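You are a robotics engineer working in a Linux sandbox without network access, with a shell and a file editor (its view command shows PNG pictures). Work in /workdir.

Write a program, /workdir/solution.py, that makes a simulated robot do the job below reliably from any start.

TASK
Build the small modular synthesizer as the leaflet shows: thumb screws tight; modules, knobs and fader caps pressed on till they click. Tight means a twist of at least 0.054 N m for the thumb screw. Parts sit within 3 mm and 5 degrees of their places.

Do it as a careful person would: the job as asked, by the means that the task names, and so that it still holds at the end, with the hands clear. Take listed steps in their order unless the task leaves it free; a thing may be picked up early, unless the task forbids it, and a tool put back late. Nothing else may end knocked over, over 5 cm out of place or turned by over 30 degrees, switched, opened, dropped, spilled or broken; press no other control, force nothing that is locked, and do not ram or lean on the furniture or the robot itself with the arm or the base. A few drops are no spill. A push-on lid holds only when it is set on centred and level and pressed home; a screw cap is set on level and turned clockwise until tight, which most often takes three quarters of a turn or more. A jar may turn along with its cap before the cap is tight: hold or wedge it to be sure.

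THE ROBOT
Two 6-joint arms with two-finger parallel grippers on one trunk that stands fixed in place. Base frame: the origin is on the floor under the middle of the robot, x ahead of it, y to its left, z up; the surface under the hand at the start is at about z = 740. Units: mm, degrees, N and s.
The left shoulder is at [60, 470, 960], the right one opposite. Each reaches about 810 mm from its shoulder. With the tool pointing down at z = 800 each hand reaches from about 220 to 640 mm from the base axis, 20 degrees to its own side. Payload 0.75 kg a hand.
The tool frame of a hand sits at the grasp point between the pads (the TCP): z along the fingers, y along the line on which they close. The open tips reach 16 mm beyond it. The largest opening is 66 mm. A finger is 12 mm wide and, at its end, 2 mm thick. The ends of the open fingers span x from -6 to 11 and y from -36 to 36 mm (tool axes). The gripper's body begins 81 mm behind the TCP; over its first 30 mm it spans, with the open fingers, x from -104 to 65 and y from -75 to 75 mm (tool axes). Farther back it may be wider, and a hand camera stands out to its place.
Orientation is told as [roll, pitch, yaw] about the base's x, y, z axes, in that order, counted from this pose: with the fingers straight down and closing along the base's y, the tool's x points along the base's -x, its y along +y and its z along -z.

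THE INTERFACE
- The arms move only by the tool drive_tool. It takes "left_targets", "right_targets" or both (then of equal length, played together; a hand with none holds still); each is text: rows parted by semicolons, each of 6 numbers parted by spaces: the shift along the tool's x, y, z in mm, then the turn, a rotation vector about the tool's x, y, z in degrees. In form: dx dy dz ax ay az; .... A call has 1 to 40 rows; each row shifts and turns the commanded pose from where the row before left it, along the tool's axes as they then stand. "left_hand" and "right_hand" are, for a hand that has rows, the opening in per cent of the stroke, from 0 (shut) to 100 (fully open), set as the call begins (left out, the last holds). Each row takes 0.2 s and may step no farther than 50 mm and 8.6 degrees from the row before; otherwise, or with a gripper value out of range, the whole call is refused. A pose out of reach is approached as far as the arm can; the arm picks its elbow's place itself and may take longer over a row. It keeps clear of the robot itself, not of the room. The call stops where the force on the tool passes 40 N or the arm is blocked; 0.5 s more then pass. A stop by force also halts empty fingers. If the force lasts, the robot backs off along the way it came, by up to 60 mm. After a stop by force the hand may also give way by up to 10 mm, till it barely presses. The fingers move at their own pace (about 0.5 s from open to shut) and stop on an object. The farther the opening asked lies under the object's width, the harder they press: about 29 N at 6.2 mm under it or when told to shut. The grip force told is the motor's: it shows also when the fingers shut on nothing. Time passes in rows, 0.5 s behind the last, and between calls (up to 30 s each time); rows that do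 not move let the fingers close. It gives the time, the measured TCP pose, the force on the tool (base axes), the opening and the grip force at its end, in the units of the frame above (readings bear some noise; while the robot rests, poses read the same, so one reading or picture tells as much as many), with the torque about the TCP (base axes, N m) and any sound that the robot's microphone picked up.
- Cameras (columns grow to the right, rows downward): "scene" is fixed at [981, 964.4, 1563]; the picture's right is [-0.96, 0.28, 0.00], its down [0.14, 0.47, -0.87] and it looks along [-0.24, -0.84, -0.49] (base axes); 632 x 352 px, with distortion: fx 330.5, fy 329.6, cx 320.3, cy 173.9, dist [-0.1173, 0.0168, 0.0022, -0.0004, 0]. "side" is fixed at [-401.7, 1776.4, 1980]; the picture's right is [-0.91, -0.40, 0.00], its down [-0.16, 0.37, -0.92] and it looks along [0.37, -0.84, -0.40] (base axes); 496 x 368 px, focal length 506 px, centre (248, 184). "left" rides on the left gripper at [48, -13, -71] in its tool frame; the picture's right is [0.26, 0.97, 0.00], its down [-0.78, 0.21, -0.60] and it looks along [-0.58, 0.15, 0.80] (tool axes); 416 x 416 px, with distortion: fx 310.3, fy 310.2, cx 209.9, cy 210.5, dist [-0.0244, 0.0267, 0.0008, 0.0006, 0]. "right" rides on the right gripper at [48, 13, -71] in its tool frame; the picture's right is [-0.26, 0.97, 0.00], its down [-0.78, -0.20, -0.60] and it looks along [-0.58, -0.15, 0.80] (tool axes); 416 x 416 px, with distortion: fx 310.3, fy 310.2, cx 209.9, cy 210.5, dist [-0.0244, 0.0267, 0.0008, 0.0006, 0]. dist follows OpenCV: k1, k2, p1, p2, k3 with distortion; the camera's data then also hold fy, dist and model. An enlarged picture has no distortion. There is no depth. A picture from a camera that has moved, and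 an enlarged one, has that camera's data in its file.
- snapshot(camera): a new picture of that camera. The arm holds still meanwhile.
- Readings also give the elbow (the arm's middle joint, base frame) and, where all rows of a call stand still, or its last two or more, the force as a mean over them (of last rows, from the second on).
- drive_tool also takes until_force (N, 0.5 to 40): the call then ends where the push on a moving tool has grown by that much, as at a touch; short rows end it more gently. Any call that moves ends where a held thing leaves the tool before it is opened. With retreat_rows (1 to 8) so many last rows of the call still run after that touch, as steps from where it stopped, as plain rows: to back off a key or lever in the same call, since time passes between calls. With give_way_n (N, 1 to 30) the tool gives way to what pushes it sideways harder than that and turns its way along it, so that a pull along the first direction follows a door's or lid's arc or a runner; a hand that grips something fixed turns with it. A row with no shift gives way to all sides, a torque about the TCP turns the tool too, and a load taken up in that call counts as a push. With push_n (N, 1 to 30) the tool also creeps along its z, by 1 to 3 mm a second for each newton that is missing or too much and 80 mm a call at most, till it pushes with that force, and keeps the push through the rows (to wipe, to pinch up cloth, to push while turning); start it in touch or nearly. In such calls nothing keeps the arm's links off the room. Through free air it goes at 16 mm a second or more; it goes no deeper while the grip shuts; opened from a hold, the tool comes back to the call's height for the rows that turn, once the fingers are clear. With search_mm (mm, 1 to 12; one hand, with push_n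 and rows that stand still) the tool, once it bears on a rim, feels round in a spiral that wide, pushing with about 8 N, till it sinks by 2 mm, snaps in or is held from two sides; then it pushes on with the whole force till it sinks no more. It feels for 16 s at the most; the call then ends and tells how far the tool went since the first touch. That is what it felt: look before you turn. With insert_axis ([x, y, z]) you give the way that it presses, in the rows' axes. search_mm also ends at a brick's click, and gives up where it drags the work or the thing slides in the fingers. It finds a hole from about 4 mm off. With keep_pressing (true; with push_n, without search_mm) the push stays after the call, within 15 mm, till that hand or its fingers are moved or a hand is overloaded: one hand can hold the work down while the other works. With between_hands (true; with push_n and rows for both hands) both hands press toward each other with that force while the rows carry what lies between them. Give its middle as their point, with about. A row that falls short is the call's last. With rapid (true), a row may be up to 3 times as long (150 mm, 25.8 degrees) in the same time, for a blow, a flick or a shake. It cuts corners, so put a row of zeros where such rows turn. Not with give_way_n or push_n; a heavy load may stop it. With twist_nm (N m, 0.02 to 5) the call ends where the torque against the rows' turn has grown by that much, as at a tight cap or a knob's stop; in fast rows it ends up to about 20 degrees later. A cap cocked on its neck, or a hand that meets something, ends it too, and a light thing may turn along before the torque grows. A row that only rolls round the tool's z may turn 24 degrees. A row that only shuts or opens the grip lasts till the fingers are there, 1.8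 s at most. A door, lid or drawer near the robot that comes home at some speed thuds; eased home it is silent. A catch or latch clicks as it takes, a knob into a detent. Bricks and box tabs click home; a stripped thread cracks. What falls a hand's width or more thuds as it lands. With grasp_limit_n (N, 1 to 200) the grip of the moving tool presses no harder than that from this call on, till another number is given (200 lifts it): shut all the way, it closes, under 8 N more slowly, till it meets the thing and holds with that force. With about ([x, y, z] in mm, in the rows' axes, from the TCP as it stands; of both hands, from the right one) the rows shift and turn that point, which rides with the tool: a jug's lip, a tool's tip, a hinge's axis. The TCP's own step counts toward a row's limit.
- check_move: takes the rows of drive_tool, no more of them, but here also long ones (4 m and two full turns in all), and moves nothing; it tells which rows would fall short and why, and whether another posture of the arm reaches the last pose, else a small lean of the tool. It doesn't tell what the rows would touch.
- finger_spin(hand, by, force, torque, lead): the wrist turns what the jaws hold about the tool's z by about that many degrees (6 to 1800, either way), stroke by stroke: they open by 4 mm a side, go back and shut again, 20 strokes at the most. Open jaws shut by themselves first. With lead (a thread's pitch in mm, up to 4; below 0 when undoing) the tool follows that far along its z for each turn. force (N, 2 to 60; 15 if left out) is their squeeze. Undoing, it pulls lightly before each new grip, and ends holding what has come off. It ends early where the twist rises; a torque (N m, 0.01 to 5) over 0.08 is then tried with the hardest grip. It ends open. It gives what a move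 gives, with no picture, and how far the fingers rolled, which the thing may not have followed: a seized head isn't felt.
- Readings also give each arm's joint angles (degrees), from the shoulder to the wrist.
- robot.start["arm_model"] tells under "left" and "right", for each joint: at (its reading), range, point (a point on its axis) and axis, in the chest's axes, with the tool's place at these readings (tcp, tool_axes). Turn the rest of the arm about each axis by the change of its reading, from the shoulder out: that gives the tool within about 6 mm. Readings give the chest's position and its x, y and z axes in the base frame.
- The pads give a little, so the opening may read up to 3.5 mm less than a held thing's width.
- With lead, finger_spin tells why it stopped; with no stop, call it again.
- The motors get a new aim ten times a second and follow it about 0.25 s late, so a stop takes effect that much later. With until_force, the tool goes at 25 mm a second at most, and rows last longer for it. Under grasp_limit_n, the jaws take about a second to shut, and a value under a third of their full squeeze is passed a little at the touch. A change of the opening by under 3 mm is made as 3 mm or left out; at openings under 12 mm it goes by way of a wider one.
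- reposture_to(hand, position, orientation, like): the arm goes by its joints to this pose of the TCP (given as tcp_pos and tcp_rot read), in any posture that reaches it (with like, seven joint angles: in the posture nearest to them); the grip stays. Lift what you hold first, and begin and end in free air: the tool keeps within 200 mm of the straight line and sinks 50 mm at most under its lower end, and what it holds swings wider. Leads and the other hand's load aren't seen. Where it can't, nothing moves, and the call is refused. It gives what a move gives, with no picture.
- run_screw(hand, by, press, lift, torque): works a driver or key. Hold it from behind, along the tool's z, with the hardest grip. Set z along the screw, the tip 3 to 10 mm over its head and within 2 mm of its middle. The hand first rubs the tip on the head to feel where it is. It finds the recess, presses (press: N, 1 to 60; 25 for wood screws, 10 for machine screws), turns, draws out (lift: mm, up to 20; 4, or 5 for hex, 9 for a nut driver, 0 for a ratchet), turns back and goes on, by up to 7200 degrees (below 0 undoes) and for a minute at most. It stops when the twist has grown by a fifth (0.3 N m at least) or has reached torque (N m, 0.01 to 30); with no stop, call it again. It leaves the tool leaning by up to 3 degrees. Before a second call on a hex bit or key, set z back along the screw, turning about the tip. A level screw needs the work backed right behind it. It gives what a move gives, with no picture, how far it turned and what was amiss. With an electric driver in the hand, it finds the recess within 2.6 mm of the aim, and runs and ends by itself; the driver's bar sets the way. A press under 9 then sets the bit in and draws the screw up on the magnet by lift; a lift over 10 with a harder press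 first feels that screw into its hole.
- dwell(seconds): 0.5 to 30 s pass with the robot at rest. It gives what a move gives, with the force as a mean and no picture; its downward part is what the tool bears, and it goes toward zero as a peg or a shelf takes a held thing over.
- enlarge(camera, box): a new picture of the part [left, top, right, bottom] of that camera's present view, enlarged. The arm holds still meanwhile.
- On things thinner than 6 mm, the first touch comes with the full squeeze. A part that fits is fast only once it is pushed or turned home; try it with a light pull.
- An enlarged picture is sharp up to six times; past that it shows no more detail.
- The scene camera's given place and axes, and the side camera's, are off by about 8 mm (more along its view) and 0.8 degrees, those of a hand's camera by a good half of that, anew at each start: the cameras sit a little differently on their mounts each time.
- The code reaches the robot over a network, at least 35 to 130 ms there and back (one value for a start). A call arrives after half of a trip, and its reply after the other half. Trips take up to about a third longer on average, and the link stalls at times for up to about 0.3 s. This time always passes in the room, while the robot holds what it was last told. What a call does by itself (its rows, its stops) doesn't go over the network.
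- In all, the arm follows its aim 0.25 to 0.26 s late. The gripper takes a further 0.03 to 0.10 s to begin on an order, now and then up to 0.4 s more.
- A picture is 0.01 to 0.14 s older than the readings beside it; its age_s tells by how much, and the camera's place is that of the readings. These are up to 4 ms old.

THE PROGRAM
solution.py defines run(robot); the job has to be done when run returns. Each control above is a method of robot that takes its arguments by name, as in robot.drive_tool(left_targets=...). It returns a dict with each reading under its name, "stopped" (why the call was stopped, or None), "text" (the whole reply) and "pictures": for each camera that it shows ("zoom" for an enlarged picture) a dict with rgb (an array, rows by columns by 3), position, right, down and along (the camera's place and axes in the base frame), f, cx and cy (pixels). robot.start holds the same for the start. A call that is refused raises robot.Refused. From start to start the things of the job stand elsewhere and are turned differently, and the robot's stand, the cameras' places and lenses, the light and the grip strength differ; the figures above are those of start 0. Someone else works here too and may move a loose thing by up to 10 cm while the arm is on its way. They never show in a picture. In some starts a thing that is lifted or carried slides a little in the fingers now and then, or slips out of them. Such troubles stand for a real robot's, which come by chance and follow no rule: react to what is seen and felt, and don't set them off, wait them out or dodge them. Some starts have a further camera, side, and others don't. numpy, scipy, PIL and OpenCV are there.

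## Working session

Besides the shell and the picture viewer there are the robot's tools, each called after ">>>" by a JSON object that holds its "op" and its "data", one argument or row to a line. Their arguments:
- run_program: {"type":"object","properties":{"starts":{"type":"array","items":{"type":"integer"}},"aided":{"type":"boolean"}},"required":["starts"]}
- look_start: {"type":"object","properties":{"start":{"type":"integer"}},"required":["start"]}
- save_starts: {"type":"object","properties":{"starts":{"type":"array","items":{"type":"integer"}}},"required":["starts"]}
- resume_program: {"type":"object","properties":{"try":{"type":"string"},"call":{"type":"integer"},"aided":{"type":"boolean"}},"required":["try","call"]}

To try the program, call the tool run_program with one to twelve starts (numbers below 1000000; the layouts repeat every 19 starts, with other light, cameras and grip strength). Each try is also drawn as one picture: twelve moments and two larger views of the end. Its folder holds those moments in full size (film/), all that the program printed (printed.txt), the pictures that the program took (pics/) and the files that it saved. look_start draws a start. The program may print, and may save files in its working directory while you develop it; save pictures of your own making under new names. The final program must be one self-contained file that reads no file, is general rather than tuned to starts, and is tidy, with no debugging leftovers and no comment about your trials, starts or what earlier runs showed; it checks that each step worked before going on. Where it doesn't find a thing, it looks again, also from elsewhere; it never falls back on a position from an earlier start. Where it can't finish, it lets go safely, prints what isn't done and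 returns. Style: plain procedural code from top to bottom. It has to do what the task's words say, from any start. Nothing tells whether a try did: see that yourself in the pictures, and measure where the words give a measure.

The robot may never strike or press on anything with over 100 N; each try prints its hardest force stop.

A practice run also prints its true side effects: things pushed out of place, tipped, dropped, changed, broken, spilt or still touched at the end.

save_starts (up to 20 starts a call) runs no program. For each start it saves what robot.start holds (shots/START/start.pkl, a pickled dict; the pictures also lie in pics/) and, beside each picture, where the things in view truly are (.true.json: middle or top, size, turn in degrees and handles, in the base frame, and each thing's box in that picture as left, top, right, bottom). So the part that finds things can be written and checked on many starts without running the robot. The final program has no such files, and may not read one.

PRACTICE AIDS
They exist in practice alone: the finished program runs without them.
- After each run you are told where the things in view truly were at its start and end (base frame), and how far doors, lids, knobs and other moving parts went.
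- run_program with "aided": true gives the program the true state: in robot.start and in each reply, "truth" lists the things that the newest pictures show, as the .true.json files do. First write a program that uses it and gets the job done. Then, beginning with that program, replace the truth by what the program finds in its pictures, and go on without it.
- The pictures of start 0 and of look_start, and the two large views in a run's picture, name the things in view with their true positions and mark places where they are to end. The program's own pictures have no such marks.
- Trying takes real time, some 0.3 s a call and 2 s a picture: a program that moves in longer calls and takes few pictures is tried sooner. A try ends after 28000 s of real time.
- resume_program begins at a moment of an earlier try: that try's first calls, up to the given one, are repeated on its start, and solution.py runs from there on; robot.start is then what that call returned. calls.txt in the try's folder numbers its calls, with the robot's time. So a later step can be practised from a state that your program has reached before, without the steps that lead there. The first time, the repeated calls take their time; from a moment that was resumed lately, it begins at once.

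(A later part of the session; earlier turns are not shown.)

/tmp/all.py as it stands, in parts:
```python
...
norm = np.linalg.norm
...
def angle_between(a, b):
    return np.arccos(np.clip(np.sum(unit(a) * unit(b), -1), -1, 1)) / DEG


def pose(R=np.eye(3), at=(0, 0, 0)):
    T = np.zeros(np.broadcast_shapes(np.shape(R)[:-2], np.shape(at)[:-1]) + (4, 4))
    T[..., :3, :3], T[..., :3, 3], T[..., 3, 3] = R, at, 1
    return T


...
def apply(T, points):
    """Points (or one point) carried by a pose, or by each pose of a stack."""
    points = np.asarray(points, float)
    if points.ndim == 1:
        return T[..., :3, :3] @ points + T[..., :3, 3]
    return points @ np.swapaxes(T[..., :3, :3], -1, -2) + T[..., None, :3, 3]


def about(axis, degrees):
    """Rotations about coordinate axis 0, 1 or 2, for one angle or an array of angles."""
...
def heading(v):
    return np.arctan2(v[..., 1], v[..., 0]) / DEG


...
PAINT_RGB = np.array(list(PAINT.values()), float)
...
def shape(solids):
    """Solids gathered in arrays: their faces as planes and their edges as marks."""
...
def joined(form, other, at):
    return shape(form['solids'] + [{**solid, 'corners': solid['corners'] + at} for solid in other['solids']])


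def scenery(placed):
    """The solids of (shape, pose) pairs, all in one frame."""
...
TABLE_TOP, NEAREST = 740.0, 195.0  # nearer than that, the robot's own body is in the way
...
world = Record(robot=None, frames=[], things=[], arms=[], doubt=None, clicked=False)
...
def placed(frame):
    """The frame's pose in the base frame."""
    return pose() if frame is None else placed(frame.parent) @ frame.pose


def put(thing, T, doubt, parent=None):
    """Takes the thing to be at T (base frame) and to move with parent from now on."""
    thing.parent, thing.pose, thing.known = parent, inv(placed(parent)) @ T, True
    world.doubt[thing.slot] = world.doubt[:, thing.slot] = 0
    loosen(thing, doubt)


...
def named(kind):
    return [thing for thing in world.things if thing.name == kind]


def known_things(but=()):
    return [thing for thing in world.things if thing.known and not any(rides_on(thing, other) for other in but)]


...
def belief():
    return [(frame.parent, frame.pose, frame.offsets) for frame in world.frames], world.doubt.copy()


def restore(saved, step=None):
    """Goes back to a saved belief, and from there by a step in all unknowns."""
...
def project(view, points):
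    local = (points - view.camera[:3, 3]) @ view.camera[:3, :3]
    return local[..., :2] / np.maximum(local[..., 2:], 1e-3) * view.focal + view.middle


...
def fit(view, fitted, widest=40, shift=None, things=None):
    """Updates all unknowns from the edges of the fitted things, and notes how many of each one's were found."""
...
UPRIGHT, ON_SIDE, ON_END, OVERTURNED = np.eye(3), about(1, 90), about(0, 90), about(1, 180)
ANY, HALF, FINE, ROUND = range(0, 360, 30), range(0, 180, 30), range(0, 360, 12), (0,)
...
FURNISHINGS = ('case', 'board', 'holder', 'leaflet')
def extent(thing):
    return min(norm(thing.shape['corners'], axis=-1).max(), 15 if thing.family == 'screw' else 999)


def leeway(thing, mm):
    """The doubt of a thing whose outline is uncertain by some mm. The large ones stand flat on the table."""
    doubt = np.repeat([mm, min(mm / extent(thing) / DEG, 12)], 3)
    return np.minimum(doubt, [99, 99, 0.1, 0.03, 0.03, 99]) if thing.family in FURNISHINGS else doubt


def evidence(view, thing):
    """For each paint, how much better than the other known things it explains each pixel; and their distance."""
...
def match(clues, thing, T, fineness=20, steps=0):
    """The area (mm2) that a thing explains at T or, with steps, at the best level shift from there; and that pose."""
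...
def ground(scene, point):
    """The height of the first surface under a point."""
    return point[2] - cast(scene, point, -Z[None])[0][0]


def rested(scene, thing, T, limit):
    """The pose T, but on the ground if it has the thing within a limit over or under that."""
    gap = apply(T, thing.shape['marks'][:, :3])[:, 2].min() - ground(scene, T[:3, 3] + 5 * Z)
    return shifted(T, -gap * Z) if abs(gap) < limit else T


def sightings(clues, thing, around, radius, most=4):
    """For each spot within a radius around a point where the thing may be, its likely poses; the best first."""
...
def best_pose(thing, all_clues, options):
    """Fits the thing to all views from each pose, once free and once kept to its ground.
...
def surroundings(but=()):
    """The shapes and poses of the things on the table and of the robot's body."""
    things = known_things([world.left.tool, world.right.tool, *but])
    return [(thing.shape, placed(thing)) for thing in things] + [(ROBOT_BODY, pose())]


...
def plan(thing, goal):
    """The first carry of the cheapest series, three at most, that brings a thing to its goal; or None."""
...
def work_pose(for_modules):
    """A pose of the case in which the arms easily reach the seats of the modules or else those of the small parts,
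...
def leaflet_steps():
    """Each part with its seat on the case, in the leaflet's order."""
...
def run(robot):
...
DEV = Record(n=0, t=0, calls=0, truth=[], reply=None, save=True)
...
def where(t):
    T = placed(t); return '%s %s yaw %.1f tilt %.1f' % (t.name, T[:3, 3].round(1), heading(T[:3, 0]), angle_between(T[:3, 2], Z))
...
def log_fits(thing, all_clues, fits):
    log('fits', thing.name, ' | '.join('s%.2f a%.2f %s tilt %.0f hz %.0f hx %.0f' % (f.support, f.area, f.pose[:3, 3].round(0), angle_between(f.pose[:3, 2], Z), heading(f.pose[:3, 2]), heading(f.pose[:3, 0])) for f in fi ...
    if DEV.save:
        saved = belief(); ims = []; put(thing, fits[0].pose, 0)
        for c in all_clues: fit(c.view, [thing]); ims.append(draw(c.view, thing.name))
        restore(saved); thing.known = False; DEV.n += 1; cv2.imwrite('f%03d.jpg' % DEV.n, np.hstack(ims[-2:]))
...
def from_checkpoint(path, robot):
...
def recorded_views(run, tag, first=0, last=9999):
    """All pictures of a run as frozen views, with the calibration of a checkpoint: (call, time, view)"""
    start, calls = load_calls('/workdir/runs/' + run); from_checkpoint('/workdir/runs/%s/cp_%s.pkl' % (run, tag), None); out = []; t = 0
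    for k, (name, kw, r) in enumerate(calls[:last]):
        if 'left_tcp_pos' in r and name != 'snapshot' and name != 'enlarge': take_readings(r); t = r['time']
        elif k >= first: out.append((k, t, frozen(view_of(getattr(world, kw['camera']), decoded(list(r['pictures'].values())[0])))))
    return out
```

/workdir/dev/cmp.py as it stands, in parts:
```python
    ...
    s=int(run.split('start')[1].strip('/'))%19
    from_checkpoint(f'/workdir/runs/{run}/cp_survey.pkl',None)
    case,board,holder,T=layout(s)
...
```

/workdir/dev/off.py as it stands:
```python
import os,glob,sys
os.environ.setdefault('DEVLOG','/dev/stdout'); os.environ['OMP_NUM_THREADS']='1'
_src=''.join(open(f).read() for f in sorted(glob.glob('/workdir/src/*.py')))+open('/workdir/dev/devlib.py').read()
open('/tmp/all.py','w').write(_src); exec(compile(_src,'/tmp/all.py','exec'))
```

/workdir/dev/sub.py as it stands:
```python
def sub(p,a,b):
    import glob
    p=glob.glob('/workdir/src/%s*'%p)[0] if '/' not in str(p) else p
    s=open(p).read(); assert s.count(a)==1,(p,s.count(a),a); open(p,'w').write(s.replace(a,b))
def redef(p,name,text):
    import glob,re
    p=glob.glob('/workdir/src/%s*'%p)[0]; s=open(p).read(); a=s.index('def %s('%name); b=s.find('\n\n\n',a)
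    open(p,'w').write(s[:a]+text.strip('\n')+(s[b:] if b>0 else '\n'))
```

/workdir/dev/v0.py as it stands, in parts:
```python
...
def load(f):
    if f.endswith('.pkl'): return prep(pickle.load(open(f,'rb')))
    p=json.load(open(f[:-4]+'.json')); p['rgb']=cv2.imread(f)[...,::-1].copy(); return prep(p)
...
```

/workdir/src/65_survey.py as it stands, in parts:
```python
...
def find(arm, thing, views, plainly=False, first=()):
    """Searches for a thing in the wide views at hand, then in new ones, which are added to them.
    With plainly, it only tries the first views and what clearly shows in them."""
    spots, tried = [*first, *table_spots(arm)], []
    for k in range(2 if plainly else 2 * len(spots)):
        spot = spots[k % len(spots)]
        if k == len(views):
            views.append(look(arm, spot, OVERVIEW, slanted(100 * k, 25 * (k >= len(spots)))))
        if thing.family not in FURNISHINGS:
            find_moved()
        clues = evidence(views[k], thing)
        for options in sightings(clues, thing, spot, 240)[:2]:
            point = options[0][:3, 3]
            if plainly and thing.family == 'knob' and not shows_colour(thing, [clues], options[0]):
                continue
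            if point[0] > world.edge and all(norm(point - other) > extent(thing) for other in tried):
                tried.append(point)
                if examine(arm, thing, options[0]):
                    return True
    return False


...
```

View /workdir/runs/027_start49/f081.jpg

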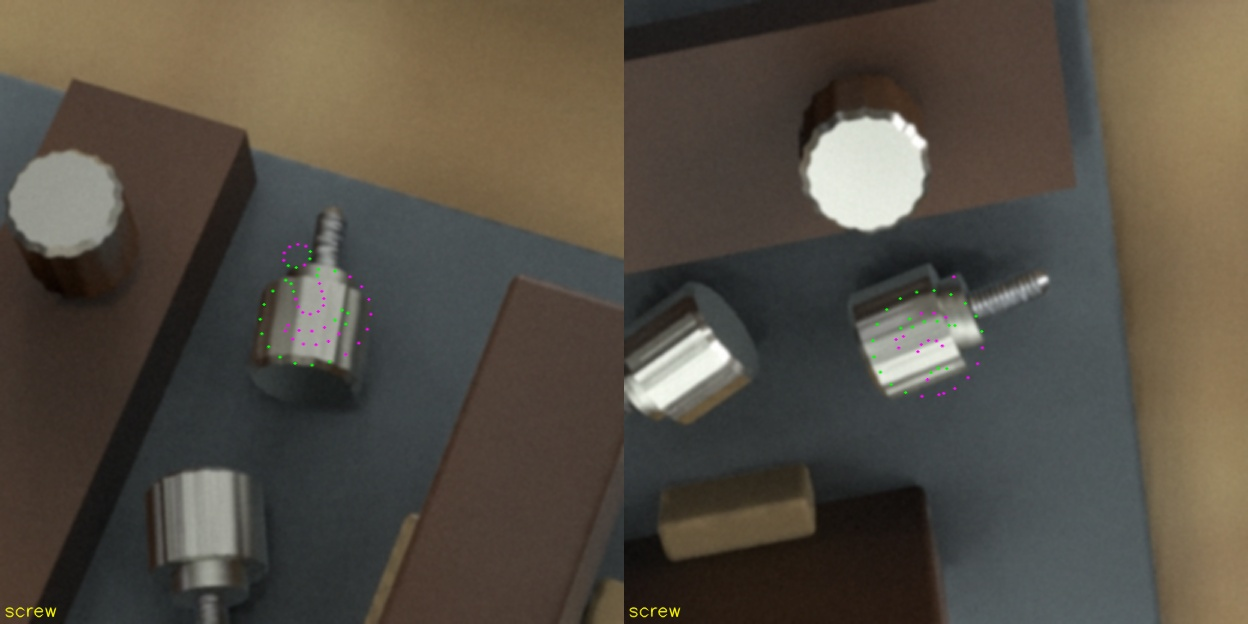

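```bash
cd /workdir && cat > dev/sfit.py <<'EOF'
"""sfit.py family run...: refit each known small thing from its recorded zoom views"""
exec(open('/workdir/dev/off.py').read()); DEV.save=False
def zoom_pairs(run,family):
    vs=[v for k,t,v in recorded_views(run,'survey') if v.focal[0]>500]
    for thing in [t for t in world.things if t.family==family and t.known]:
        p=placed(thing)[:3,3]
        mine=[v for v in vs if norm(project(v,p)-v.size/2)<.2*v.size[0]]
        if len(mine)>=2: yield thing,mine[:2]
EOF
cat > /tmp/t3.py <<'EOF'
exec(open('/workdir/dev/sfit.py').read())
for thing,vs in zoom_pairs('027_start49','screw'):
    T=placed(thing)
    if T[2,2]>-.5: continue
    thing.known=False; cl=[evidence(v,thing) for v in vs]
    for c in cl:
        for o in sightings(c,thing,T[:3,3],17.5,1)[0]: print(o[:3,3].round(1),round(angle_between(o[:3,2],Z)),round(heading(o[:3,2])), round(match(c,thing,o,30)[0]))
        print()
    t=time.time()
    for yaw in range(0,360,30): best_pose(thing,cl,[pose(about(2,yaw)@ON_SIDE,(*T[:2,3],756))])
    print(time.time()-t)
EOF
python3 /tmp/t3.py | cut -c1-100
```

```text
   0.0 fits screw s0.61 a0.38 [ 414. -124.  755.] tilt 72 hz 8 hx 3
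   0.0 fits screw s0.63 a0.37 [ 412. -124.  756.] tilt 89 hz 16 hx 15
   0.0 fits screw s0.44 a0.41 [ 413. -125.  758.] tilt 90 hz 40 hx -176
   0.0 fits screw s0.46 a0.33 [ 412. -126.  755.] tilt 89 hz 81 hx 71
   0.0 fits screw s0.37 a0.29 [ 410. -126.  757.] tilt 88 hz 110 hx 101
   0.0 fits screw s0.47 a0.41 [ 412. -124.  755.] tilt 86 hz 139 hx 142
   0.0 fits screw s0.42 a0.33 [ 410. -123.  755.] tilt 87 hz 168 hx 172
   0.0 fits screw s0.52 a0.30 [ 411. -126.  754.] tilt 89 hz -164 hx -178
   0.0 fits screw s0.43 a0.30 [ 410. -125.  757.] tilt 83 hz -110 hx -131
   0.0 fits screw s0.84 a0.45 [ 413. -127.  756.] tilt 88 hz -80 hx -78
   0.0 fits screw s0.82 a0.45 [ 413. -127.  757.] tilt 83 hz -77 hx -64
   0.0 fits screw s0.43 a0.27 [ 411. -125.  756.] tilt 91 hz -35 hx 138
[ 412.  -122.1  754.5] 180 0 109
[ 410.5 -120.6  756. ] 90 134 104
[ 412.1 -121.1  756. ] 90 64 100
[ 411.9 -121.7  757.5] 0 0 78

[ 412.9 -125.7  756. ] 90 16 123
[ 413.3 -126.2  754.5] 180 0 122
[ 413.5 -125.4  756. ] 90 -34 121
[ 412.4 -126.   757.5] 0 0 87

1.1573410034179688
```

```bash
cd /workdir && cat > /tmp/e.py <<'EOF'
exec(open('dev/sub.py').read())
redef('60','best_pose','''def trial_fit(thing, all_clues, T, free):
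    """Fits the thing to all views from a pose, free or kept to its ground. Gives the pose with the share of its edges and its area found."""
    saved, supports, doubt = belief(), [], leeway(thing, 3 + extent(thing) / 12)
    if not free:
        T, doubt = rested(all_clues[0].scene, thing, T, 6), np.minimum(doubt, leeway(thing, 1) * [99, 99, 1, 1, 1, 99])
    put(thing, T, doubt)
    for clues in all_clues:
        fit(clues.view, [thing], 25)
        supports += [] if thing.support is None else [thing.support]
    T, thing.known = placed(thing), False
    restore(saved)
    area = np.mean([match(clues, thing, T, 30)[0] for clues in all_clues]) / extent(thing) ** 2
    return Record(pose=T, support=np.mean(supports or 0), area=area, free=free)


def best_first(fits):
    largest = max(0.01, *(one.area for one in fits))
    return sorted(fits, key=lambda one: 0.06 * one.free - one.support - one.area / largest)


def best_pose(thing, all_clues, options):
    """The best fit from some poses. A small thing is then tried there lying in every direction as well."""
    ways = (False,) if thing.family in FURNISHINGS else (False, True)
    fits = best_first([trial_fit(thing, all_clues, T, free) for T in options for free in ways])
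    if extent(thing) < 30:
        fits = best_first(fits + [trial_fit(thing, all_clues, T, False) for T in pose(about(2, ANY) @ ON_SIDE, fits[0].pose[:3, 3])])
    log_fits(thing, all_clues, fits)  # dev
    return fits[0]
''')
sub('65',"""            if point[0] > world.edge and all(norm(point - other) > extent(thing) for other in tried):
""","""            taken = any(norm(point - placed(other)[:3, 3]) < 9 for other in known_things() if extent(other) < 30)
            if point[0] > world.edge and not taken and all(norm(point - other) > extent(thing) for other in tried):
""")
EOF
python3 /tmp/e.py; cat > /tmp/t3.py <<'EOF'
exec(open('/workdir/dev/sfit.py').read())
for run in sys.argv[1:]:
  print(run,flush=True)
  for thing,vs in zoom_pairs(run,'screw'):
    T=placed(thing); thing.known=False; cl=[evidence(v,thing) for v in vs]
    b=best_pose(thing,cl,sum([sum(sightings(c,thing,T[:3,3],17.5,1),[]) for c in cl],[]) or [T]); thing.known=True
    if angle_between(b.pose[:3,2],T[:3,2])>12: print('   CHANGED from',where(thing),flush=True)
EOF
(python3 /tmp/t3.py 027_start{49,56,48,50} > /tmp/o1 &  python3 /tmp/t3.py 027_start{47,51,53,54} > /tmp/o2; wait); cat /tmp/o1 /tmp/o2 | sed 's/   0.0 fits screw//; s/ hx [-0-9]*//g; s/  */ /g' | cut -c1-130
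```

```text
027_start49
 CHANGED from screw [ 410.4 -125.3 754.2] yaw -178.3 tilt 169.6
027_start56
027_start48
 CHANGED from screw [ 454.3 -124.8 755.4] yaw 97.5 tilt 90.8
027_start50
 757.] tilt 87 hz -77 | s0.70 a0.32 [ 413. -124. 756.] tilt 2 hz 177
 s0.82 a0.21 [ 384. -127. 770.] tilt 1 hz 18 | s0.29 a0.28 [ 383. -125. 767.] tilt 176 hz 118
 s0.77 a0.44 [ 355. -247. 755.] tilt 90 hz -68 | s0.48 a0.31 [ 353. -246. 755.] tilt 177 hz 135
 s0.81 a0.20 [ 385. -271. 769.] tilt 0 hz 93 | s0.32 a0.33 [ 385. -271. 768.] tilt 177 hz 58
 s0.78 a0.59 [ 467. -117. 755.] tilt 93 hz 44 | s0.58 a0.48 [ 467. -117. 754.] tilt 171 hz 65
 s0.87 a0.28 [ 431. -129. 769.] tilt 2 hz -101 | s0.40 a0.35 [ 431. -128. 767.] tilt 173 hz 86
 s0.87 a0.29 [ 432. -201. 769.] tilt 1 hz -86 | s0.37 a0.29 [ 432. -200. 767.] tilt 173 hz 78
 s0.87 a0.38 [ 432. -237. 769.] tilt 1 hz -73 | s0.47 a0.44 [ 432. -237. 768.] tilt 174 hz -18
 s0.86 a0.31 [ 432. -273. 769.] tilt 2 hz -145 | s0.46 a0.42 [ 433. -273. 768.] tilt 175 hz 2
 s0.84 a0.41 [ 456. -124. 754.] tilt 1 hz -176 | s0.82 a0.40 [ 454. -125. 755.] tilt 91 hz -156
 s0.84 a0.29 [ 428. -122. 769.] tilt 0 hz 122 | s0.37 a0.25 [ 428. -122. 767.] tilt 177 hz 51
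 s0.90 a0.49 [ 448. -223. 755.] tilt 91 hz 73 | s0.75 a0.33 [ 449. -224. 755.] tilt 16 hz 63
 s0.84 a0.31 [ 428. -194. 769.] tilt 1 hz 179 | s0.33 a0.27 [ 428. -194. 768.] tilt 178 hz 70
 s0.84 a0.29 [428. -86. 769.] tilt 0 hz -66 | s0.33 a0.28 [428. -86. 768.] tilt 178 hz -8
 s0.90 a0.60 [ 398. -182. 756.] tilt 87 hz 47 | s0.76 a0.43 [ 396. -182. 755.] tilt 15 hz 30
 s0.81 a0.53 [ 402. -331. 756.] tilt 91 hz 124 | s0.77 a0.32 [ 402. -333. 756.] tilt 3 hz -103
 s0.87 a0.52 [ 399. -255. 756.] tilt 88 hz -41 | s0.75 a0.39 [ 397. -255. 757.] tilt 5 hz 72
 s0.86 a0.31 [ 372. -288. 769.] tilt 1 hz 165 | s0.36 a0.36 [ 372. -288. 768.] tilt 177 hz -42
 s0.82 a0.31 [ 372. -324. 769.] tilt 1 hz -59 | s0.45 a0.41 [ 373. -324. 768.] tilt 175 hz -9
027_start47
027_start51
027_start53
027_start54
-91. 755.] tilt 90 hz -69 | s0.52 a0.40 [433. -92. 755.] tilt 177 hz -3
 s0.88 a0.50 [ 449. -127. 756.] tilt 90 hz -17 | s0.50 a0.49 [ 447. -127. 754.] tilt 176 hz -169
 s0.86 a0.56 [ 446. -226. 756.] tilt 89 hz -7 | s0.56 a0.48 [ 444. -226. 755.] tilt 175 hz 43
 s0.75 a0.28 [ 410. -199. 768.] tilt 1 hz -32 | s0.37 a0.33 [ 410. -199. 770.] tilt 91 hz 59
 s0.89 a0.34 [ 410. -236. 769.] tilt 1 hz 98 | s0.39 a0.47 [ 410. -236. 767.] tilt 177 hz -48
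 s0.80 a0.54 [ 398. -356. 755.] tilt 89 hz 106 | s0.40 a0.43 [ 399. -358. 754.] tilt 177 hz -54
 s0.89 a0.57 [ 457. -367. 755.] tilt 89 hz -13 | s0.70 a0.38 [ 455. -368. 756.] tilt 2 hz 87
 s0.65 a0.41 [ 401. -438. 756.] tilt 90 hz -99 | s0.51 a0.35 [ 403. -437. 756.] tilt 175 hz -94
 s0.85 a0.57 [ 455. -290. 756.] tilt 88 hz -25 | s0.48 a0.47 [ 453. -290. 755.] tilt 180 hz -126
 s0.78 a0.27 [ 421. -393. 769.] tilt 2 hz 25 | s0.37 a0.25 [ 422. -393. 769.] tilt 87 hz 25
 s0.86 a0.56 [ 503. -399. 755.] tilt 88 hz 36 | s0.76 a0.42 [ 502. -399. 755.] tilt 21 hz -17
 s0.81 a0.42 [ 490. -355. 757.] tilt 89 hz -154 | s0.85 a0.38 [ 492. -354. 756.] tilt 3 hz 133
 s0.77 a0.53 [ 500. -308. 755.] tilt 88 hz 61 | s0.55 a0.45 [ 500. -309. 755.] tilt 174 hz 44
 s0.80 a0.26 [ 470. -324. 769.] tilt 1 hz -40 | s0.32 a0.33 [ 470. -324. 767.] tilt 179 hz 63
 s0.85 a0.24 [ 471. -289. 769.] tilt 1 hz -60 | s0.31 a0.30 [ 471. -288. 767.] tilt 178 hz -51
 s0.96 a0.51 [ 463. -387. 755.] tilt 86 hz -24 | s0.46 a0.44 [ 461. -387. 754.] tilt 178 hz -23
 s0.87 a0.53 [ 463. -335. 756.] tilt 90 hz 115 | s0.74 a0.33 [ 462. -337. 756.] tilt 1 hz -67
 s0.95 a0.57 [ 461. -222. 755.] tilt 88 hz 45 | s0.71 a0.36 [ 461. -223. 753.] tilt 20 hz 82
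 s0.76 a0.31 [ 433. -338. 769.] tilt 1 hz -115 | s0.33 a0.38 [ 434. -338. 768.] tilt 177 hz 14
 s0.86 a0.41 [ 433. -266. 769.] tilt 1 hz 64 | s0.41 a0.45 [ 434. -266. 767.] tilt 176 hz -3
```

```bash
cd /workdir && cat > /tmp/e.py <<'EOF'
exec(open('dev/sub.py').read())
sub('60',"""    return Record(pose=T, support=np.mean(supports or 0), area=area, free=free)
""","""    on_its_tip = thing.family == 'screw' and T[2, 2] > 0.5 and T[2, 3] < TABLE_TOP + 25  # there are no holes that low
    return Record(pose=T, support=np.mean(supports or 0) * (not on_its_tip), area=area, free=free)
""")
EOF
python3 /tmp/e.py; cat src/70_plan.py src/75_case.py src/55_paths.py
```

```text
# ---------------------------------------------------------------- planning grasps

def grasps_of(family):
    """The ways to pinch a thing: the tool's poses in the thing's axes, the widths held and what each way costs."""
    along_x, along_y, along_z, leans, rows = about(2, 90), UPRIGHT, about(0, (90, -90)), range(-180, 180, 10), []
    pinches = {  # the closing line, the width, the place of the fingertips, their depth beyond it, the leans, the cost
        'module': [(about(2, yaw), 10.4, (0, 53, 9), 3, range(-50, 51, 10), 0) for yaw in (0, 180)],
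        'cheek': [(along_x, 16, (0, y, z), 0, leans, abs(y) / 40) for y in range(-60, 61, 20) for z in (15, 9, -9)]
        + [(line, 46, (0, y, 0), 2, leans, abs(y) / 20) for line in along_z for y in range(-30, 31, 15)],
        'screw': [(along_y, 14, (0, 0, 0), depth, leans, cost) for depth, cost in ((4, 0), (2, 0.3))]
        + [(line, 24, (0, 0, -6), 3.5, (0,), 3) for line in along_z],
        'knob': [(along_y, 18, (0, 0, 0), depth, leans, cost) for depth, cost in ((3, 0), (1.5, 0.3))]
        + [(line, 16, (0, 0, 0), 3, (0,), 1) for line in along_z],
        'cap': [(line, width, (0, 0, 0), depth, leans, cost) for line, width in zip((along_x, along_y, *along_z), (12, 18, 16, 16))
                for depth, cost in ((2.5, 0), (0.5, 0.2), (-1.5, 0.5))],
    }
    for line, width, place, depth, angles, cost in pinches[family]:
        rows += [(pose(line @ about(1, lean) @ POINTING_DOWN, place) @ pose(at=depth * Z - TIP), width, cost) for lean in angles]
    return Record(**dict(zip(('poses', 'widths', 'costs'), map(np.array, zip(*rows)))))


def twins(family):
    """The turns about its own axis that leave a thing as it was."""
    return pose(about(2, np.arange(0, 360, {'screw': 15, 'knob': 15, 'cap': 180, 'cheek': 180}.get(family, 360))))


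def way_out(T):
    """The direction, as nearly up as the fingers allow, in which the tool comes and goes."""
    return unit(Z - T[2, 1] * T[:3, 1])


def surroundings(but=()):
    """The shapes and poses of the things on the table and of the robot's body."""
    things = known_things([world.left.tool, world.right.tool, *but])
    return [(thing.shape, placed(thing)) for thing in things] + [(ROBOT_BODY, pose())]


def best_opening(arm, scene, T, width):
    """The clearance of the hand on its way to a grasp, and the opening that gives it."""
    way = shifted(T, np.array([[0], [7], [20], [45]]) * way_out(T))
    return max((min(room(arm, scene, way, width + extra).min(), 4), width + extra) for extra in (4, 7, 13))


def reach_costs(tools, lean_cost):
    """What poses of the tool cost each arm. Leaning and strained postures cost more."""
    lean = angle_between(tools[..., :3, 2], -Z)
    cost = np.where(lean > 75, np.inf, lean_cost * (lean / 45) ** 2)
    return np.array([cost + 1.5 * strain(angles_for(arm, tools)) + 0.5 * strain(angles_for(arm, shifted(tools, 40 * Z))) for arm in world.arms])


def station(thing, T, grasps, lean_cost=1.0, rolls=(0,), cost=0):
    """A pose of a thing, with what each grasp costs each arm there. Collisions are only looked for later."""
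    rolled = pose(at=TIP) @ pose(about(0, rolls)) @ pose(at=-TIP)
    tools = ((T @ twins(thing.family))[:, None, None] @ grasps.poses @ rolled[:, None]).reshape(-1, len(grasps.poses), 4, 4)
    cost = cost + (tools[..., 2, 1] / 0.35) ** 2 + grasps.costs / 2 + np.resize(np.abs(rolls) / 8, len(tools))[:, None]
    cost[apply(tools, HAND_BODY['corners'].reshape(-1, 3))[..., 2].min(-1) < TABLE_TOP] = np.inf
    return Record(pose=T, tools=tools, costs=cost + reach_costs(tools, lean_cost), openings={}, scene=None)


def free_spots(thing):
    """Places on the table to set a thing down: one for each arm and one between them."""
    spots = np.insert(grid(np.arange(250, 540, 15), np.arange(-420, 421, 15)).reshape(-1, 2), 2, TABLE_TOP + 5, 1)
    size = extent(thing)
    gaps = np.minimum(clearance(scenery(surroundings([thing, world.table])), spots, size + 80), spots[:, 0] - world.edge + 30) - size
    reach = np.array([np.maximum(abs(norm(spots[:, :2] - arm.shoulder[:2, 3], axis=1) - 430) - 80, 0) for arm in world.arms])
    return [spots[np.argmax(gaps - 0.4 * far - 500 * (gaps < 12))] - 5 * Z for far in (*reach, reach.max(0))]


def free_rack_holes():
    boards = [placed(thing) for thing in known_things() if thing.family == 'board']
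    others = scenery([(thing.shape, placed(thing)) for thing in known_things() if thing.family != 'board'])
    return [hole for T in boards for hole in apply(T, RACK_HOLES) if clearance(others, hole + 8 * Z) > 10]


def way_stations(thing, grasps):
    """The poses in which a thing can be left to be grasped anew."""
    rests = {'cheek': [(UPRIGHT, 23, 0), (ON_SIDE, 8, 0), (ON_END, 70, 1), (ON_END.T, 70, 1)], 'module': [],
             'screw': [(ON_SIDE, 7, 0)]}.get(thing.family, [(R, height, 0) for R, height, _ in RESTS[thing.family][1:]])
    stations = [station(thing, pose(about(2, yaw) @ R, spot + height * Z), grasps, cost=cost)
                for spot in free_spots(thing) for R, height, cost in rests
                for yaw in range(0, 360 // len(twins(thing.family)) if abs(R[2, 2]) > 0.9 else 360, 30)]
    if thing.family == 'screw':
        stations += [station(thing, pose(at=hole + 8.5 * Z), grasps, cost=0.5) for hole in free_rack_holes()]
    return stations


def plan(thing, goal):
    """The first carry of the cheapest series, three at most, that brings a thing to its goal; or None."""
    grasps, around = grasps_of(thing.family), surroundings([thing])
    stations = [station(thing, placed(thing), grasps, rolls=(0,) if thing.family in ('screw', 'knob') else (0, -8, 8, -16, 16, -24, 24)),
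                station(thing, goal, grasps, 6.0), *way_stations(thing, grasps)]
    costs = np.array([one.costs.min(1).ravel() for one in stations])
    for _ in range(4000):
        to_go = [costs[1]]  # for each arm and grasp, with the thing in hand and 0, 1 or 2 stops ahead
        for _ in range(2):
            to_go.append(np.min(costs[2:] + np.min(costs[2:] + to_go[-1], 1, keepdims=True) + 2, 0, initial=np.inf))
        stops = np.argmin([np.min(costs[0] + ahead) for ahead in to_go])
        if np.min(costs[0] + to_go[stops]) == np.inf:
            break
        steps, at = [], 0
        for left in range(stops, -1, -1):
            hold = np.argmin(costs[at] + to_go[left])
            then = 2 + np.argmin(costs[2:, hold] + np.min(costs[2:] + to_go[left - 1], 1)) if left else 1
            steps, at = steps + [(at, hold), (then, hold)], then
        ends = []
        for at, hold in steps:
            one, (side, grasp) = stations[at], divmod(hold, len(grasps.poses))
            key = side, one.costs[side, :, grasp].argmin(), grasp
            if key in one.openings:
                ends.append(Record(arm=world.arms[side], tool=one.tools[key[1:]], opening=one.openings[key], target=one.pose,
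                                   grasp=grasps.poses[grasp], width=grasps.widths[grasp]))
                continue
            one.scene = one.scene or scenery(around + [(thing.shape, one.pose)])
            gap, one.openings[key] = best_opening(world.arms[side], one.scene, one.tools[key[1:]], grasps.widths[grasp])
            one.costs[key] += np.inf if gap < 0.4 else 0.5 * max(3 - gap, 0) ** 2
            costs[at] = one.costs.min(1).ravel()
        if len(ends) == len(steps):
            log_plan(thing, ends, np.min(costs[0] + to_go[stops]), sum(len(one.openings) for one in stations))  # dev
            return Record(**{**vars(ends[0]), 'target': ends[1].tool @ inv(ends[1].grasp), 'release': ends[1].opening, 'final': stops == 0})
    return None


# ---------------------------------------------------------------- where the case is best worked on

def module_seat(colour):
    return pose(at=(MODULES[colour][1], 0, RAIL_TOP + PANEL))


def case_way(goal):
    """The poses through which the case slides to a goal."""
    start = placed(world.case)
    step = step_between(start, goal)
    return np.array([nudged(start, share * step) for share in np.linspace(0, 1, int(norm(step * [1, 1, 1, 2, 2, 2]) / 25) + 2)[1:]])


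def in_the_way(goal):
    """The things that the case would brush against on its way to a goal, or come to stand too near to."""
    inverses, found = inv(np.r_[[placed(world.case)], case_way(goal)]), []
    for thing in known_things([world.case, world.table, world.left.tool, world.right.tool]):
        points = apply(inverses @ placed(thing), skin(thing.shape['corners'][:1], 8 if thing.family != 'leaflet' else 20))
        gaps = np.max(abs(points[..., :2]) - (149, 70), -1).min(1)
        if gaps.min() < min(gaps[0] - 1, 8) or gaps[-1] < min(gaps[0] - 1, 8 if thing.family in FURNISHINGS else 20):
            found.append(thing)
    return found


def work_pose(for_modules):
    """A pose of the case in which the arms easily reach the seats of the modules or else those of the small parts,
    with nothing in the way there. The arm on whose side these lie is preferred."""
    here = placed(world.case)
    places = np.array(list(itertools.product(np.arange(world.edge + 71, 520, 14), range(-200, 221, 15), range(-130, -49, 8))))
    poses = pose(about(2, places[:, 2]), places * [1, 1, 0] + TABLE_TOP * Z)
    poses = np.r_[[here], poses[apply(poses, SHAPES['case']['corners'][0])[..., 0].min(1) > world.edge]]
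    costs = np.hypot(norm((poses - here)[:, :3, 3], axis=1), 5 * angle_between(poses[:, :3, 0], here[:3, 0])) / 250
    costs[1:] += 1
    for colour, (_, _, shafts) in MODULES.items():
        seats = poses[:, None] @ module_seat(colour)
        if for_modules:
            costs += np.minimum(reach_costs(seats @ grasps_of('module').poses, 12)[0].min(1), 30)
        else:
            left, right = reach_costs(seats @ pose(POINTING_DOWN, [(0, y, 25) for y in (SCREW_Y, *shafts)]), 0)
            costs += np.minimum(np.minimum(left + 0.7, right), 30).sum(1)
    best = next(k for k in np.argsort(costs) if k == 0 or not in_the_way(poses[k]))
    log('work pose', costs[best], costs.min(), poses[best][:3, 3], heading(poses[best][:3, 0]))  # dev
    return poses[best]


# ---------------------------------------------------------------- free postures and paths

SAFE_HEIGHT = TABLE_TOP + 130
ROBOT_BODY = shape([box('black', (-250, 162), (-630, 630), (780, 845), None)] + [rod('black', 60, 470 * s, 105, (833, 1010), None) for s in SIGNS])
HAND_BODY = shape([box('finger', (-27, 27), (-75, 75), (-130, -81), None), box('finger', (-104, 66), (-28, 28), (-135, -70), None),
                   box('finger', (-35, 35), (-35, 35), (-235, -130), None)])


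def skin(solids, spacing):
    """Points on the faces of blocks, each given by its corners."""
    points = []
    for corners in solids:
        grid = corners.reshape(2, 2, 2, 3)
        counts = [int(norm(np.diff(grid, axis=k), axis=-1).max() / spacing) + 2 for k in range(3)]
        a, b, c = (np.linspace((1, 0), (0, 1), count) for count in counts)
        outer = np.pad(np.zeros(np.subtract(counts, 2), bool), 1, constant_values=True)
        points.append(np.einsum('ai,bj,ck,ijkx->abcx', a, b, c, grid)[outer])
    return np.concatenate(points)


FINGER_SKIN = np.r_[skin(SHAPES['finger 1']['corners'][:2], 20),
                    skin([wedge('finger', ((-9, 12.2), (2.1, 11), -4), ((-1.8, 8.2), (0.1, 2.2), 16.3))['corners']], 7.5)]
HAND_SKIN = np.r_[skin([box('finger', *sides)['corners'] for sides in (
    ((-27, 27), (-75, 75), (-130, -81)), ((-104, -27), (-23, 23), (-135, -81)), ((40, 66), (-2, 28), (-100, -66)))], 19),
    skin([box('finger', (-35, 35), (-35, 35), (-235, -150))['corners']], 45)]


def hand_points(arm, opening):
    finger = FINGER_SKIN + opening / 2 * Y
    return np.r_[finger, finger * [1, -1, 1], HAND_SKIN * [1, -arm.out, 1]]


def obstacles(arm, but=()):
    """All that the arm could run into, the robot and its other hand too."""
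    robot = [(ROBOT_BODY, pose()), (HAND_BODY, placed(other_arm(arm).tool))]
    return scenery([(thing.shape, placed(thing)) for thing in known_things([arm.tool, *but])] + robot)


def other_arm(arm):
    return world.left if arm is world.right else world.right


def room(arm, scene, T, opening):
    """The hand's least clearance at each pose, less a margin that grows from the fingertips backward."""
    points = hand_points(arm, opening)
    return np.min(clearance(scene, apply(T, points)) - np.clip(0.06 * (16 - points[:, 2]), 0, 6), -1)


def strain(q):
    """How awkward postures are: 0 in the middle of the joints' ranges, infinite beyond what is usable."""
    usable = np.array([[-110, -60, 24, -125, 13, -168], [110, 67, 165, 125, 116, 168]])
    easy = np.array([[-90, -30, 55, -60, 28, -140], [90, 55, 150, 60, 98, 140]])
    beyond = np.maximum(np.maximum((easy[0] - q) / (easy[0] - usable[0]), (q - easy[1]) / (usable[1] - easy[1])), 0)
    return np.where(np.all(beyond <= 1, -1), np.sum(beyond ** 2, -1), np.inf)


def way_is_clear(arm, scene, corners, opening):
    """Whether the hand and its load keep off everything, more so the farther they are from the path's ends."""
    path = tool_at(arm, np.array(spaced(corners, 20)))
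    gaps = room(arm, scene, path, opening)
    if arm.holds:
        gaps = np.minimum(gaps, clearance(scene, apply(path @ arm.holds.pose, skin(arm.holds.shape['corners'], 15))).min(1))
    from_ends = cdist(path[:, :3, 3], tool_at(arm, np.array([corners[0], corners[-1]]))[:, :3, 3]).min(1)
    return np.all(gaps > np.minimum(0.2 * from_ends - 2, 18))


def raised(arm, q, height):
    """The posture with the tool lifted to a height, and drawn toward the shoulder if need be."""
    T = tool_at(arm, q)
    inward = unit((arm.shoulder - T)[:3, 3] * [1, 1, 0])
    options = angles_for(arm, shifted(T, max(height - T[2, 3], 0) * Z + np.arange(0, 120, 10)[:, None] * inward))
    return next((option for option in options if option[2] > 20), q - [0, 12, 0, 0, 0, 0])


def travel(arm, T, opening=None):
    """Brings the tool near T, over the top of whatever is in between. An empty hand takes an opening on the way."""
    opening = None if arm.holds else opening
    start, goal, scene = arm.links.angles, angles_for(arm, T), obstacles(arm)
    if np.isnan(goal[2]):
        raise Mishap('a place is out of reach')
    corners = [start, goal]
    for height in SAFE_HEIGHT + np.array([-30, 10, 60, 120]):
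        if way_is_clear(arm, scene, corners, max(arm.width, opening or 0)):
            break
        corners = [start, raised(arm, start, height), raised(arm, goal, height), goal]
    corners = [b for a, b in zip(corners, corners[1:]) if norm(b - a) > 0.01] or [goal]
    return follow(arm, corners, opening)


def glide(arm, T, opening=None, stride=12):
    """Moves the tool to about T in a straight line, as far as it reaches."""
    start = placed(arm.tool)
    step = step_between(start, T)
    shares = np.linspace(0, 1, int(norm(step) / 40) + 2)[1:]
    corners = angles_for(arm, np.array([nudged(start, share * step) for share in shares]))
    return follow(arm, [q for q in corners if q[2] > 15] or [arm.links.angles], opening, stride)


def park(arm):
    T = pose(POINTING_DOWN, (330, 450 * arm.out, TABLE_TOP + 230))
    if norm(miss_of(arm, T)) > 25:
        travel(arm, T, STROKE)


def aim_camera(arm, point, distance, direction=Z):
    """Moves the camera to see a point from about that direction, in the part of the picture above the fingers."""
    choices = np.array(list(itertools.product(range(0, 360, 30), (1, 14, 27, 40, 53, 66), range(0, 360, 20), (0, 50, 120))))
    R = about(2, choices[:, 0]) @ about(1, choices[:, 1]) @ about(2, choices[:, 2])
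    tools = pose(R @ about(0, 170), point + (distance + choices[:, 3:]) * R[:, :, 2]) @ inv(arm.camera.pose)
    q, scene = angles_for(arm, tools), obstacles(arm)
    cost = (strain(q) + (angle_between(R[:, :, 2], direction) / 22) ** 2 + choices[:, 3] / 80
            + np.nan_to_num(norm(q - arm.links.angles, axis=1)) / 130)
    for k in np.argsort(cost)[:np.isfinite(cost).sum()]:
        if room(arm, scene, tools[k], STROKE) > 20:
            travel(arm, tools[k], STROKE)
            return


def picture(arm, point=None, size=0):
    """A view from the arm's camera; with a point, enlarged so that it shows size mm around it."""
    if point is not None:
        whole = view_of(arm, arm.lens)
        half = np.clip(whole.focal[0] * size / 2 / norm(point - whole.camera[:3, 3]), whole.size[0] / 12, whole.size.min() / 2)
        middle = np.clip(project(whole, point), half, whole.size - half)
        frame = [int(value) for value in np.r_[middle - half, middle + half]]
        return view_of(arm, world.robot.enlarge(camera=arm.name, box=frame)['pictures']['zoom'])
    return view_of(arm, world.robot.snapshot(camera=arm.name)['pictures'][arm.name])
```

```bash
cd /workdir; cat > dev/dry.py <<'EOF'
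import os; os.environ['DEVLOG']='/dev/null'
exec(open('/workdir/dev/off.py').read())
last={}
def log_plan(thing,ends,cost,checks): last['cost']=cost
def log(*a):
    if a[0]=='work pose': out.append('[W %.0f/%.0f %d,%d,%d]'%(a[1],a[2],a[3][0],a[3][1],a[4]))
for run in sys.argv[1:]:
    from_checkpoint(f'/workdir/runs/{run}/cp_survey.pkl',None); out=[]; case=world.case; t0=time.time(); done=set()
    for kind,seat in leaflet_steps():
        m=kind.endswith('module')
        if kind!='cheek' and m not in done: done.add(m); put(case,work_pose(m),0)
        things=[t for t in named(kind) if t.seat is None and t.known]; goal=placed(case)@seat; s=kind.split()[-1][:2]+':'
        things.sort(key=lambda thing: norm((placed(thing) - goal)[:3, 3]) - 500 * placed(thing)[2, 2])
        for thing in things:
            for k in range(5):
                put(thing, rested(scenery(surroundings([thing])), thing, placed(thing), 4.5), 0)
                c=plan(thing,goal)
                if not c: s+='X'; break
                s+=('%.0f'%last['cost'] if k==0 else '')+c.arm.name[0]; put(thing,c.target,0)
                if c.final: break
            if c: break
        else: s+='!!'+where(thing)
        out.append(s); put(thing,goal,0,case); thing.seat=seat; thing.known=False; case.shape=joined(case.shape,thing.shape,seat[:3,3])
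    print(run,'L',int(run.split('start')[1])%19,' '.join(out),'%.0fs'%(time.time()-t0),flush=True)
EOF
(python3 dev/dry.py 027_start{40,45,47,48,49} > /tmp/o1 2>&1 &  python3 dev/dry.py 027_start{50,51,53,54,56} > /tmp/o2 2>&1; wait); cat /tmp/o1 /tmp/o2
```

```text
027_start40 L 2 ch:1r ch:3rl [W 3/2 346,70,-90] mo:0l mo:0l mo:0l mo:0l mo:1l [W 6/2 374,10,-82] sc:1r sc:0r sc:8rrr sc:6rr sc:12rrr kn:3r kn:2r kn:1r kn:1r kn:0r kn:0r ca:0r ca:5rr 20s
027_start45 L 7 ch:0r ch:10rll [W 2/2 280,85,-90] mo:0l mo:0l mo:5l mo:0l mo:0l [W 4/2 308,25,-74] sc:0r sc:0r sc:0r sc:12rrr sc:8rr kn:1r kn:1r kn:0r kn:7rrr kn:0r kn:0r ca:0r ca:6rrr 25s
027_start47 L 9 ch:3r ch:5rl [W 1/1 395,160,-90] mo:0l mo:0l mo:0l mo:0l mo:0l [W 9/2 395,160,-90] sc:6rl sc:6rl sc:X11rr sc:X9rr sc:X!!screw [434.1 -90.7 755.8] yaw -26.1 tilt 89.3 kn:2rl kn:2rl kn:1l kn:2rl kn:2rl kn:1l ca:2rl ca:9rr 35s
027_start48 L 10 ch:0r ch:X!!cheek [626.3 -83.7 763.1] yaw 0.2 tilt 0.2 [W 1/1 396,160,-90] mo:0l mo:0l mo:0l mo:0l mo:0l [W 9/2 396,160,-90] sc:4l sc:6l sc:4r sc:9rrr sc:X!!screw [ 448.1 -223.   755.9] yaw 158.3 tilt 87.3 kn:1l kn:2rl kn:1l kn:2rl kn:2rl kn:0l ca:2rl ca:9rrrl 23s
027_start49 L 11 ch:0r ch:10rrl [W 2/1 351,130,-90] mo:0l mo:0l mo:0l mo:0l mo:0l [W 7/2 309,85,-74] sc:2r sc:0r sc:10rrr sc:8rrr sc:11rrr kn:4r kn:3r kn:2r kn:6rr kn:0r kn:0r ca:5rr ca:7rrr 29s
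027_start50 L 12 ch:0r ch:3rl [W 2/2 336,115,-90] mo:0l mo:0l mo:0l mo:0l mo:0l [W 5/2 308,25,-74] sc:0r sc:0r sc:7rr sc:6rr sc:8rrr kn:1r kn:1r kn:0r kn:0r kn:0r kn:7rrr ca:0r ca:6rrr 21s
027_start51 L 13 ch:0r ch:5r [W 8/2 331,-5,-82] mo:0l mo:0l mo:2l mo:1l mo:3l [W 1/1 345,-80,-74] sc:0r sc:6rr sc:X6rr sc:XX!!screw [ 399.8 -439.4  756.1] yaw -107.8 tilt 86.1 sc:X!!screw [ 398.  -355.6  756. ] yaw 23.5 tilt 88.0 kn:0r kn:0r kn:0r kn:5rr kn:0r kn:0r ca:11rr ca:7rr 44s
027_start53 L 15 ch:0r ch:5rl [W 29/2 353,-65,-90] mo:0l mo:0l mo:2l mo:5l mo:X!!white module [497.7 179.8 776.1] yaw -2.1 tilt 0.2 [W 2/1 381,-80,-82] sc:0r sc:0r sc:8rrr sc:X9rrr sc:X!!screw [ 490.3 -355.5  756.1] yaw -159.9 tilt 87.9 kn:0r kn:0r kn:0r kn:0r kn:0r kn:0r ca:0r ca:8r 31s
027_start54 L 16 ch:0r ch:5rl [W 5/2 314,25,-90] mo:0l mo:0l mo:0l mo:0l mo:1l [W 3/2 398,-20,-50] sc:0r sc:0r sc:6rr sc:8rrr sc:6rr kn:0r kn:0r kn:0r kn:0r kn:0r kn:0r ca:0r ca:10rll 34s
027_start56 L 18 ch:1r ch:2rl [W 2/2 313,100,-90] mo:0l mo:0l mo:1l mo:0l mo:0l [W 7/2 341,70,-82] sc:2r sc:0r sc:0r sc:0r sc:8rrr kn:4r kn:3r kn:2r kn:6rr kn:0r kn:0r ca:7rrr ca:7rrr 21s
```

```bash
cd /workdir; cat > dev/top.py <<'EOF'
def top(extra=()):
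    im=np.full((560,880,3),235,np.uint8); P=lambda p:np.int32(np.c_[440-p[:,1]*.8,700-p[:,0]*.8])
    for t in sorted([t for t in known_things([world.table]) if t.family!='finger'],key=lambda t:-extent(t)):
        for c,pa in zip(t.shape['corners'],t.shape['paint']):
            cv2.fillConvexPoly(im,cv2.convexHull(P(apply(placed(t),c))),tuple(int(v) for v in PAINT_RGB[pa][::-1]))
    cv2.polylines(im,[P(np.array([[world.edge,600],[world.edge,-600]]))],0,(0,0,255))
    return im
EOF
cat > /tmp/t4.py <<'EOF'
exec(open('/workdir/dev/off.py').read()); exec(open('/workdir/dev/top.py').read()); ims=[]
for r in (48,53,47,51):
    from_checkpoint(f'/workdir/runs/027_start{r}/cp_survey.pkl',None); ims.append(top())
cv2.imwrite('/workdir/v/a.png',cv2.resize(np.vstack([np.hstack(ims[:2]),np.hstack(ims[2:])]),None,fx=.75,fy=.75,interpolation=cv2.INTER_AREA))
EOF
python3 /tmp/t4.py; grep -a leaflet runs/027_start48/log.txt | head -3; cat dev/layouts.py; python3 - <<'EOF'
import json,glob
for f in glob.glob('/workdir/shots/10/pics/*scene.true.json'):
    for t in json.load(open(f)): 
        if 'leaf' in str(t.get('name')) or 'cheek' in str(t.get('name')): print(t)
EOF
```

```text
  40.1 leaflet [760.  134.  -89.1] 1.342839
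 352.1 THING True leaflet [760. 134. 740.] yaw -89.1 tilt 0.0
import json,glob
def layout(s):
    seen={}
    for f in glob.glob(f'/workdir/shots/{s}/pics/*.true.json'):
        for t in json.load(open(f))['things']: seen[(t['name'],tuple(t['centre']))]=t
    T=list(seen.values()); get=lambda n:[t for t in T if t['name']==n]
    case=true_pose(get('small synthesizer case')[0])[1]; ch=sorted(get('walnut cheek'),key=lambda t:t['centre'][0])
    board=pose(at=(ch[0]['centre'][0]-58,ch[0]['centre'][1],740)); w=get('output module')[0]
    holder=pose(about(2,w['yaw']),(*w['centre'][:2],740))@pose(at=-3*X)
    return case,board,holder,T
def true_world(s):
    class R: start=pickle.load(open(f'/workdir/shots/{s}/start.pkl','rb'))
    begin(R); case,board,holder,T=layout(s)
    world.case=new_thing('case'); put(world.case,case,0); put(new_thing('board'),board@pose(about(2,0)),0); put(new_thing('holder'),holder,0)
    for t in T:
        k=NAMES.get(t['name'])
        if k and k not in('case','cheek'):
            P=true_pose(t)[1]; put(new_thing(k),P if P is not None else pose(about(2,t['yaw']),t['centre']),0)Traceback (most recent call last):
  File "<stdin>", line 4, in <module>
AttributeError: 'str' object has no attribute 'get'
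```

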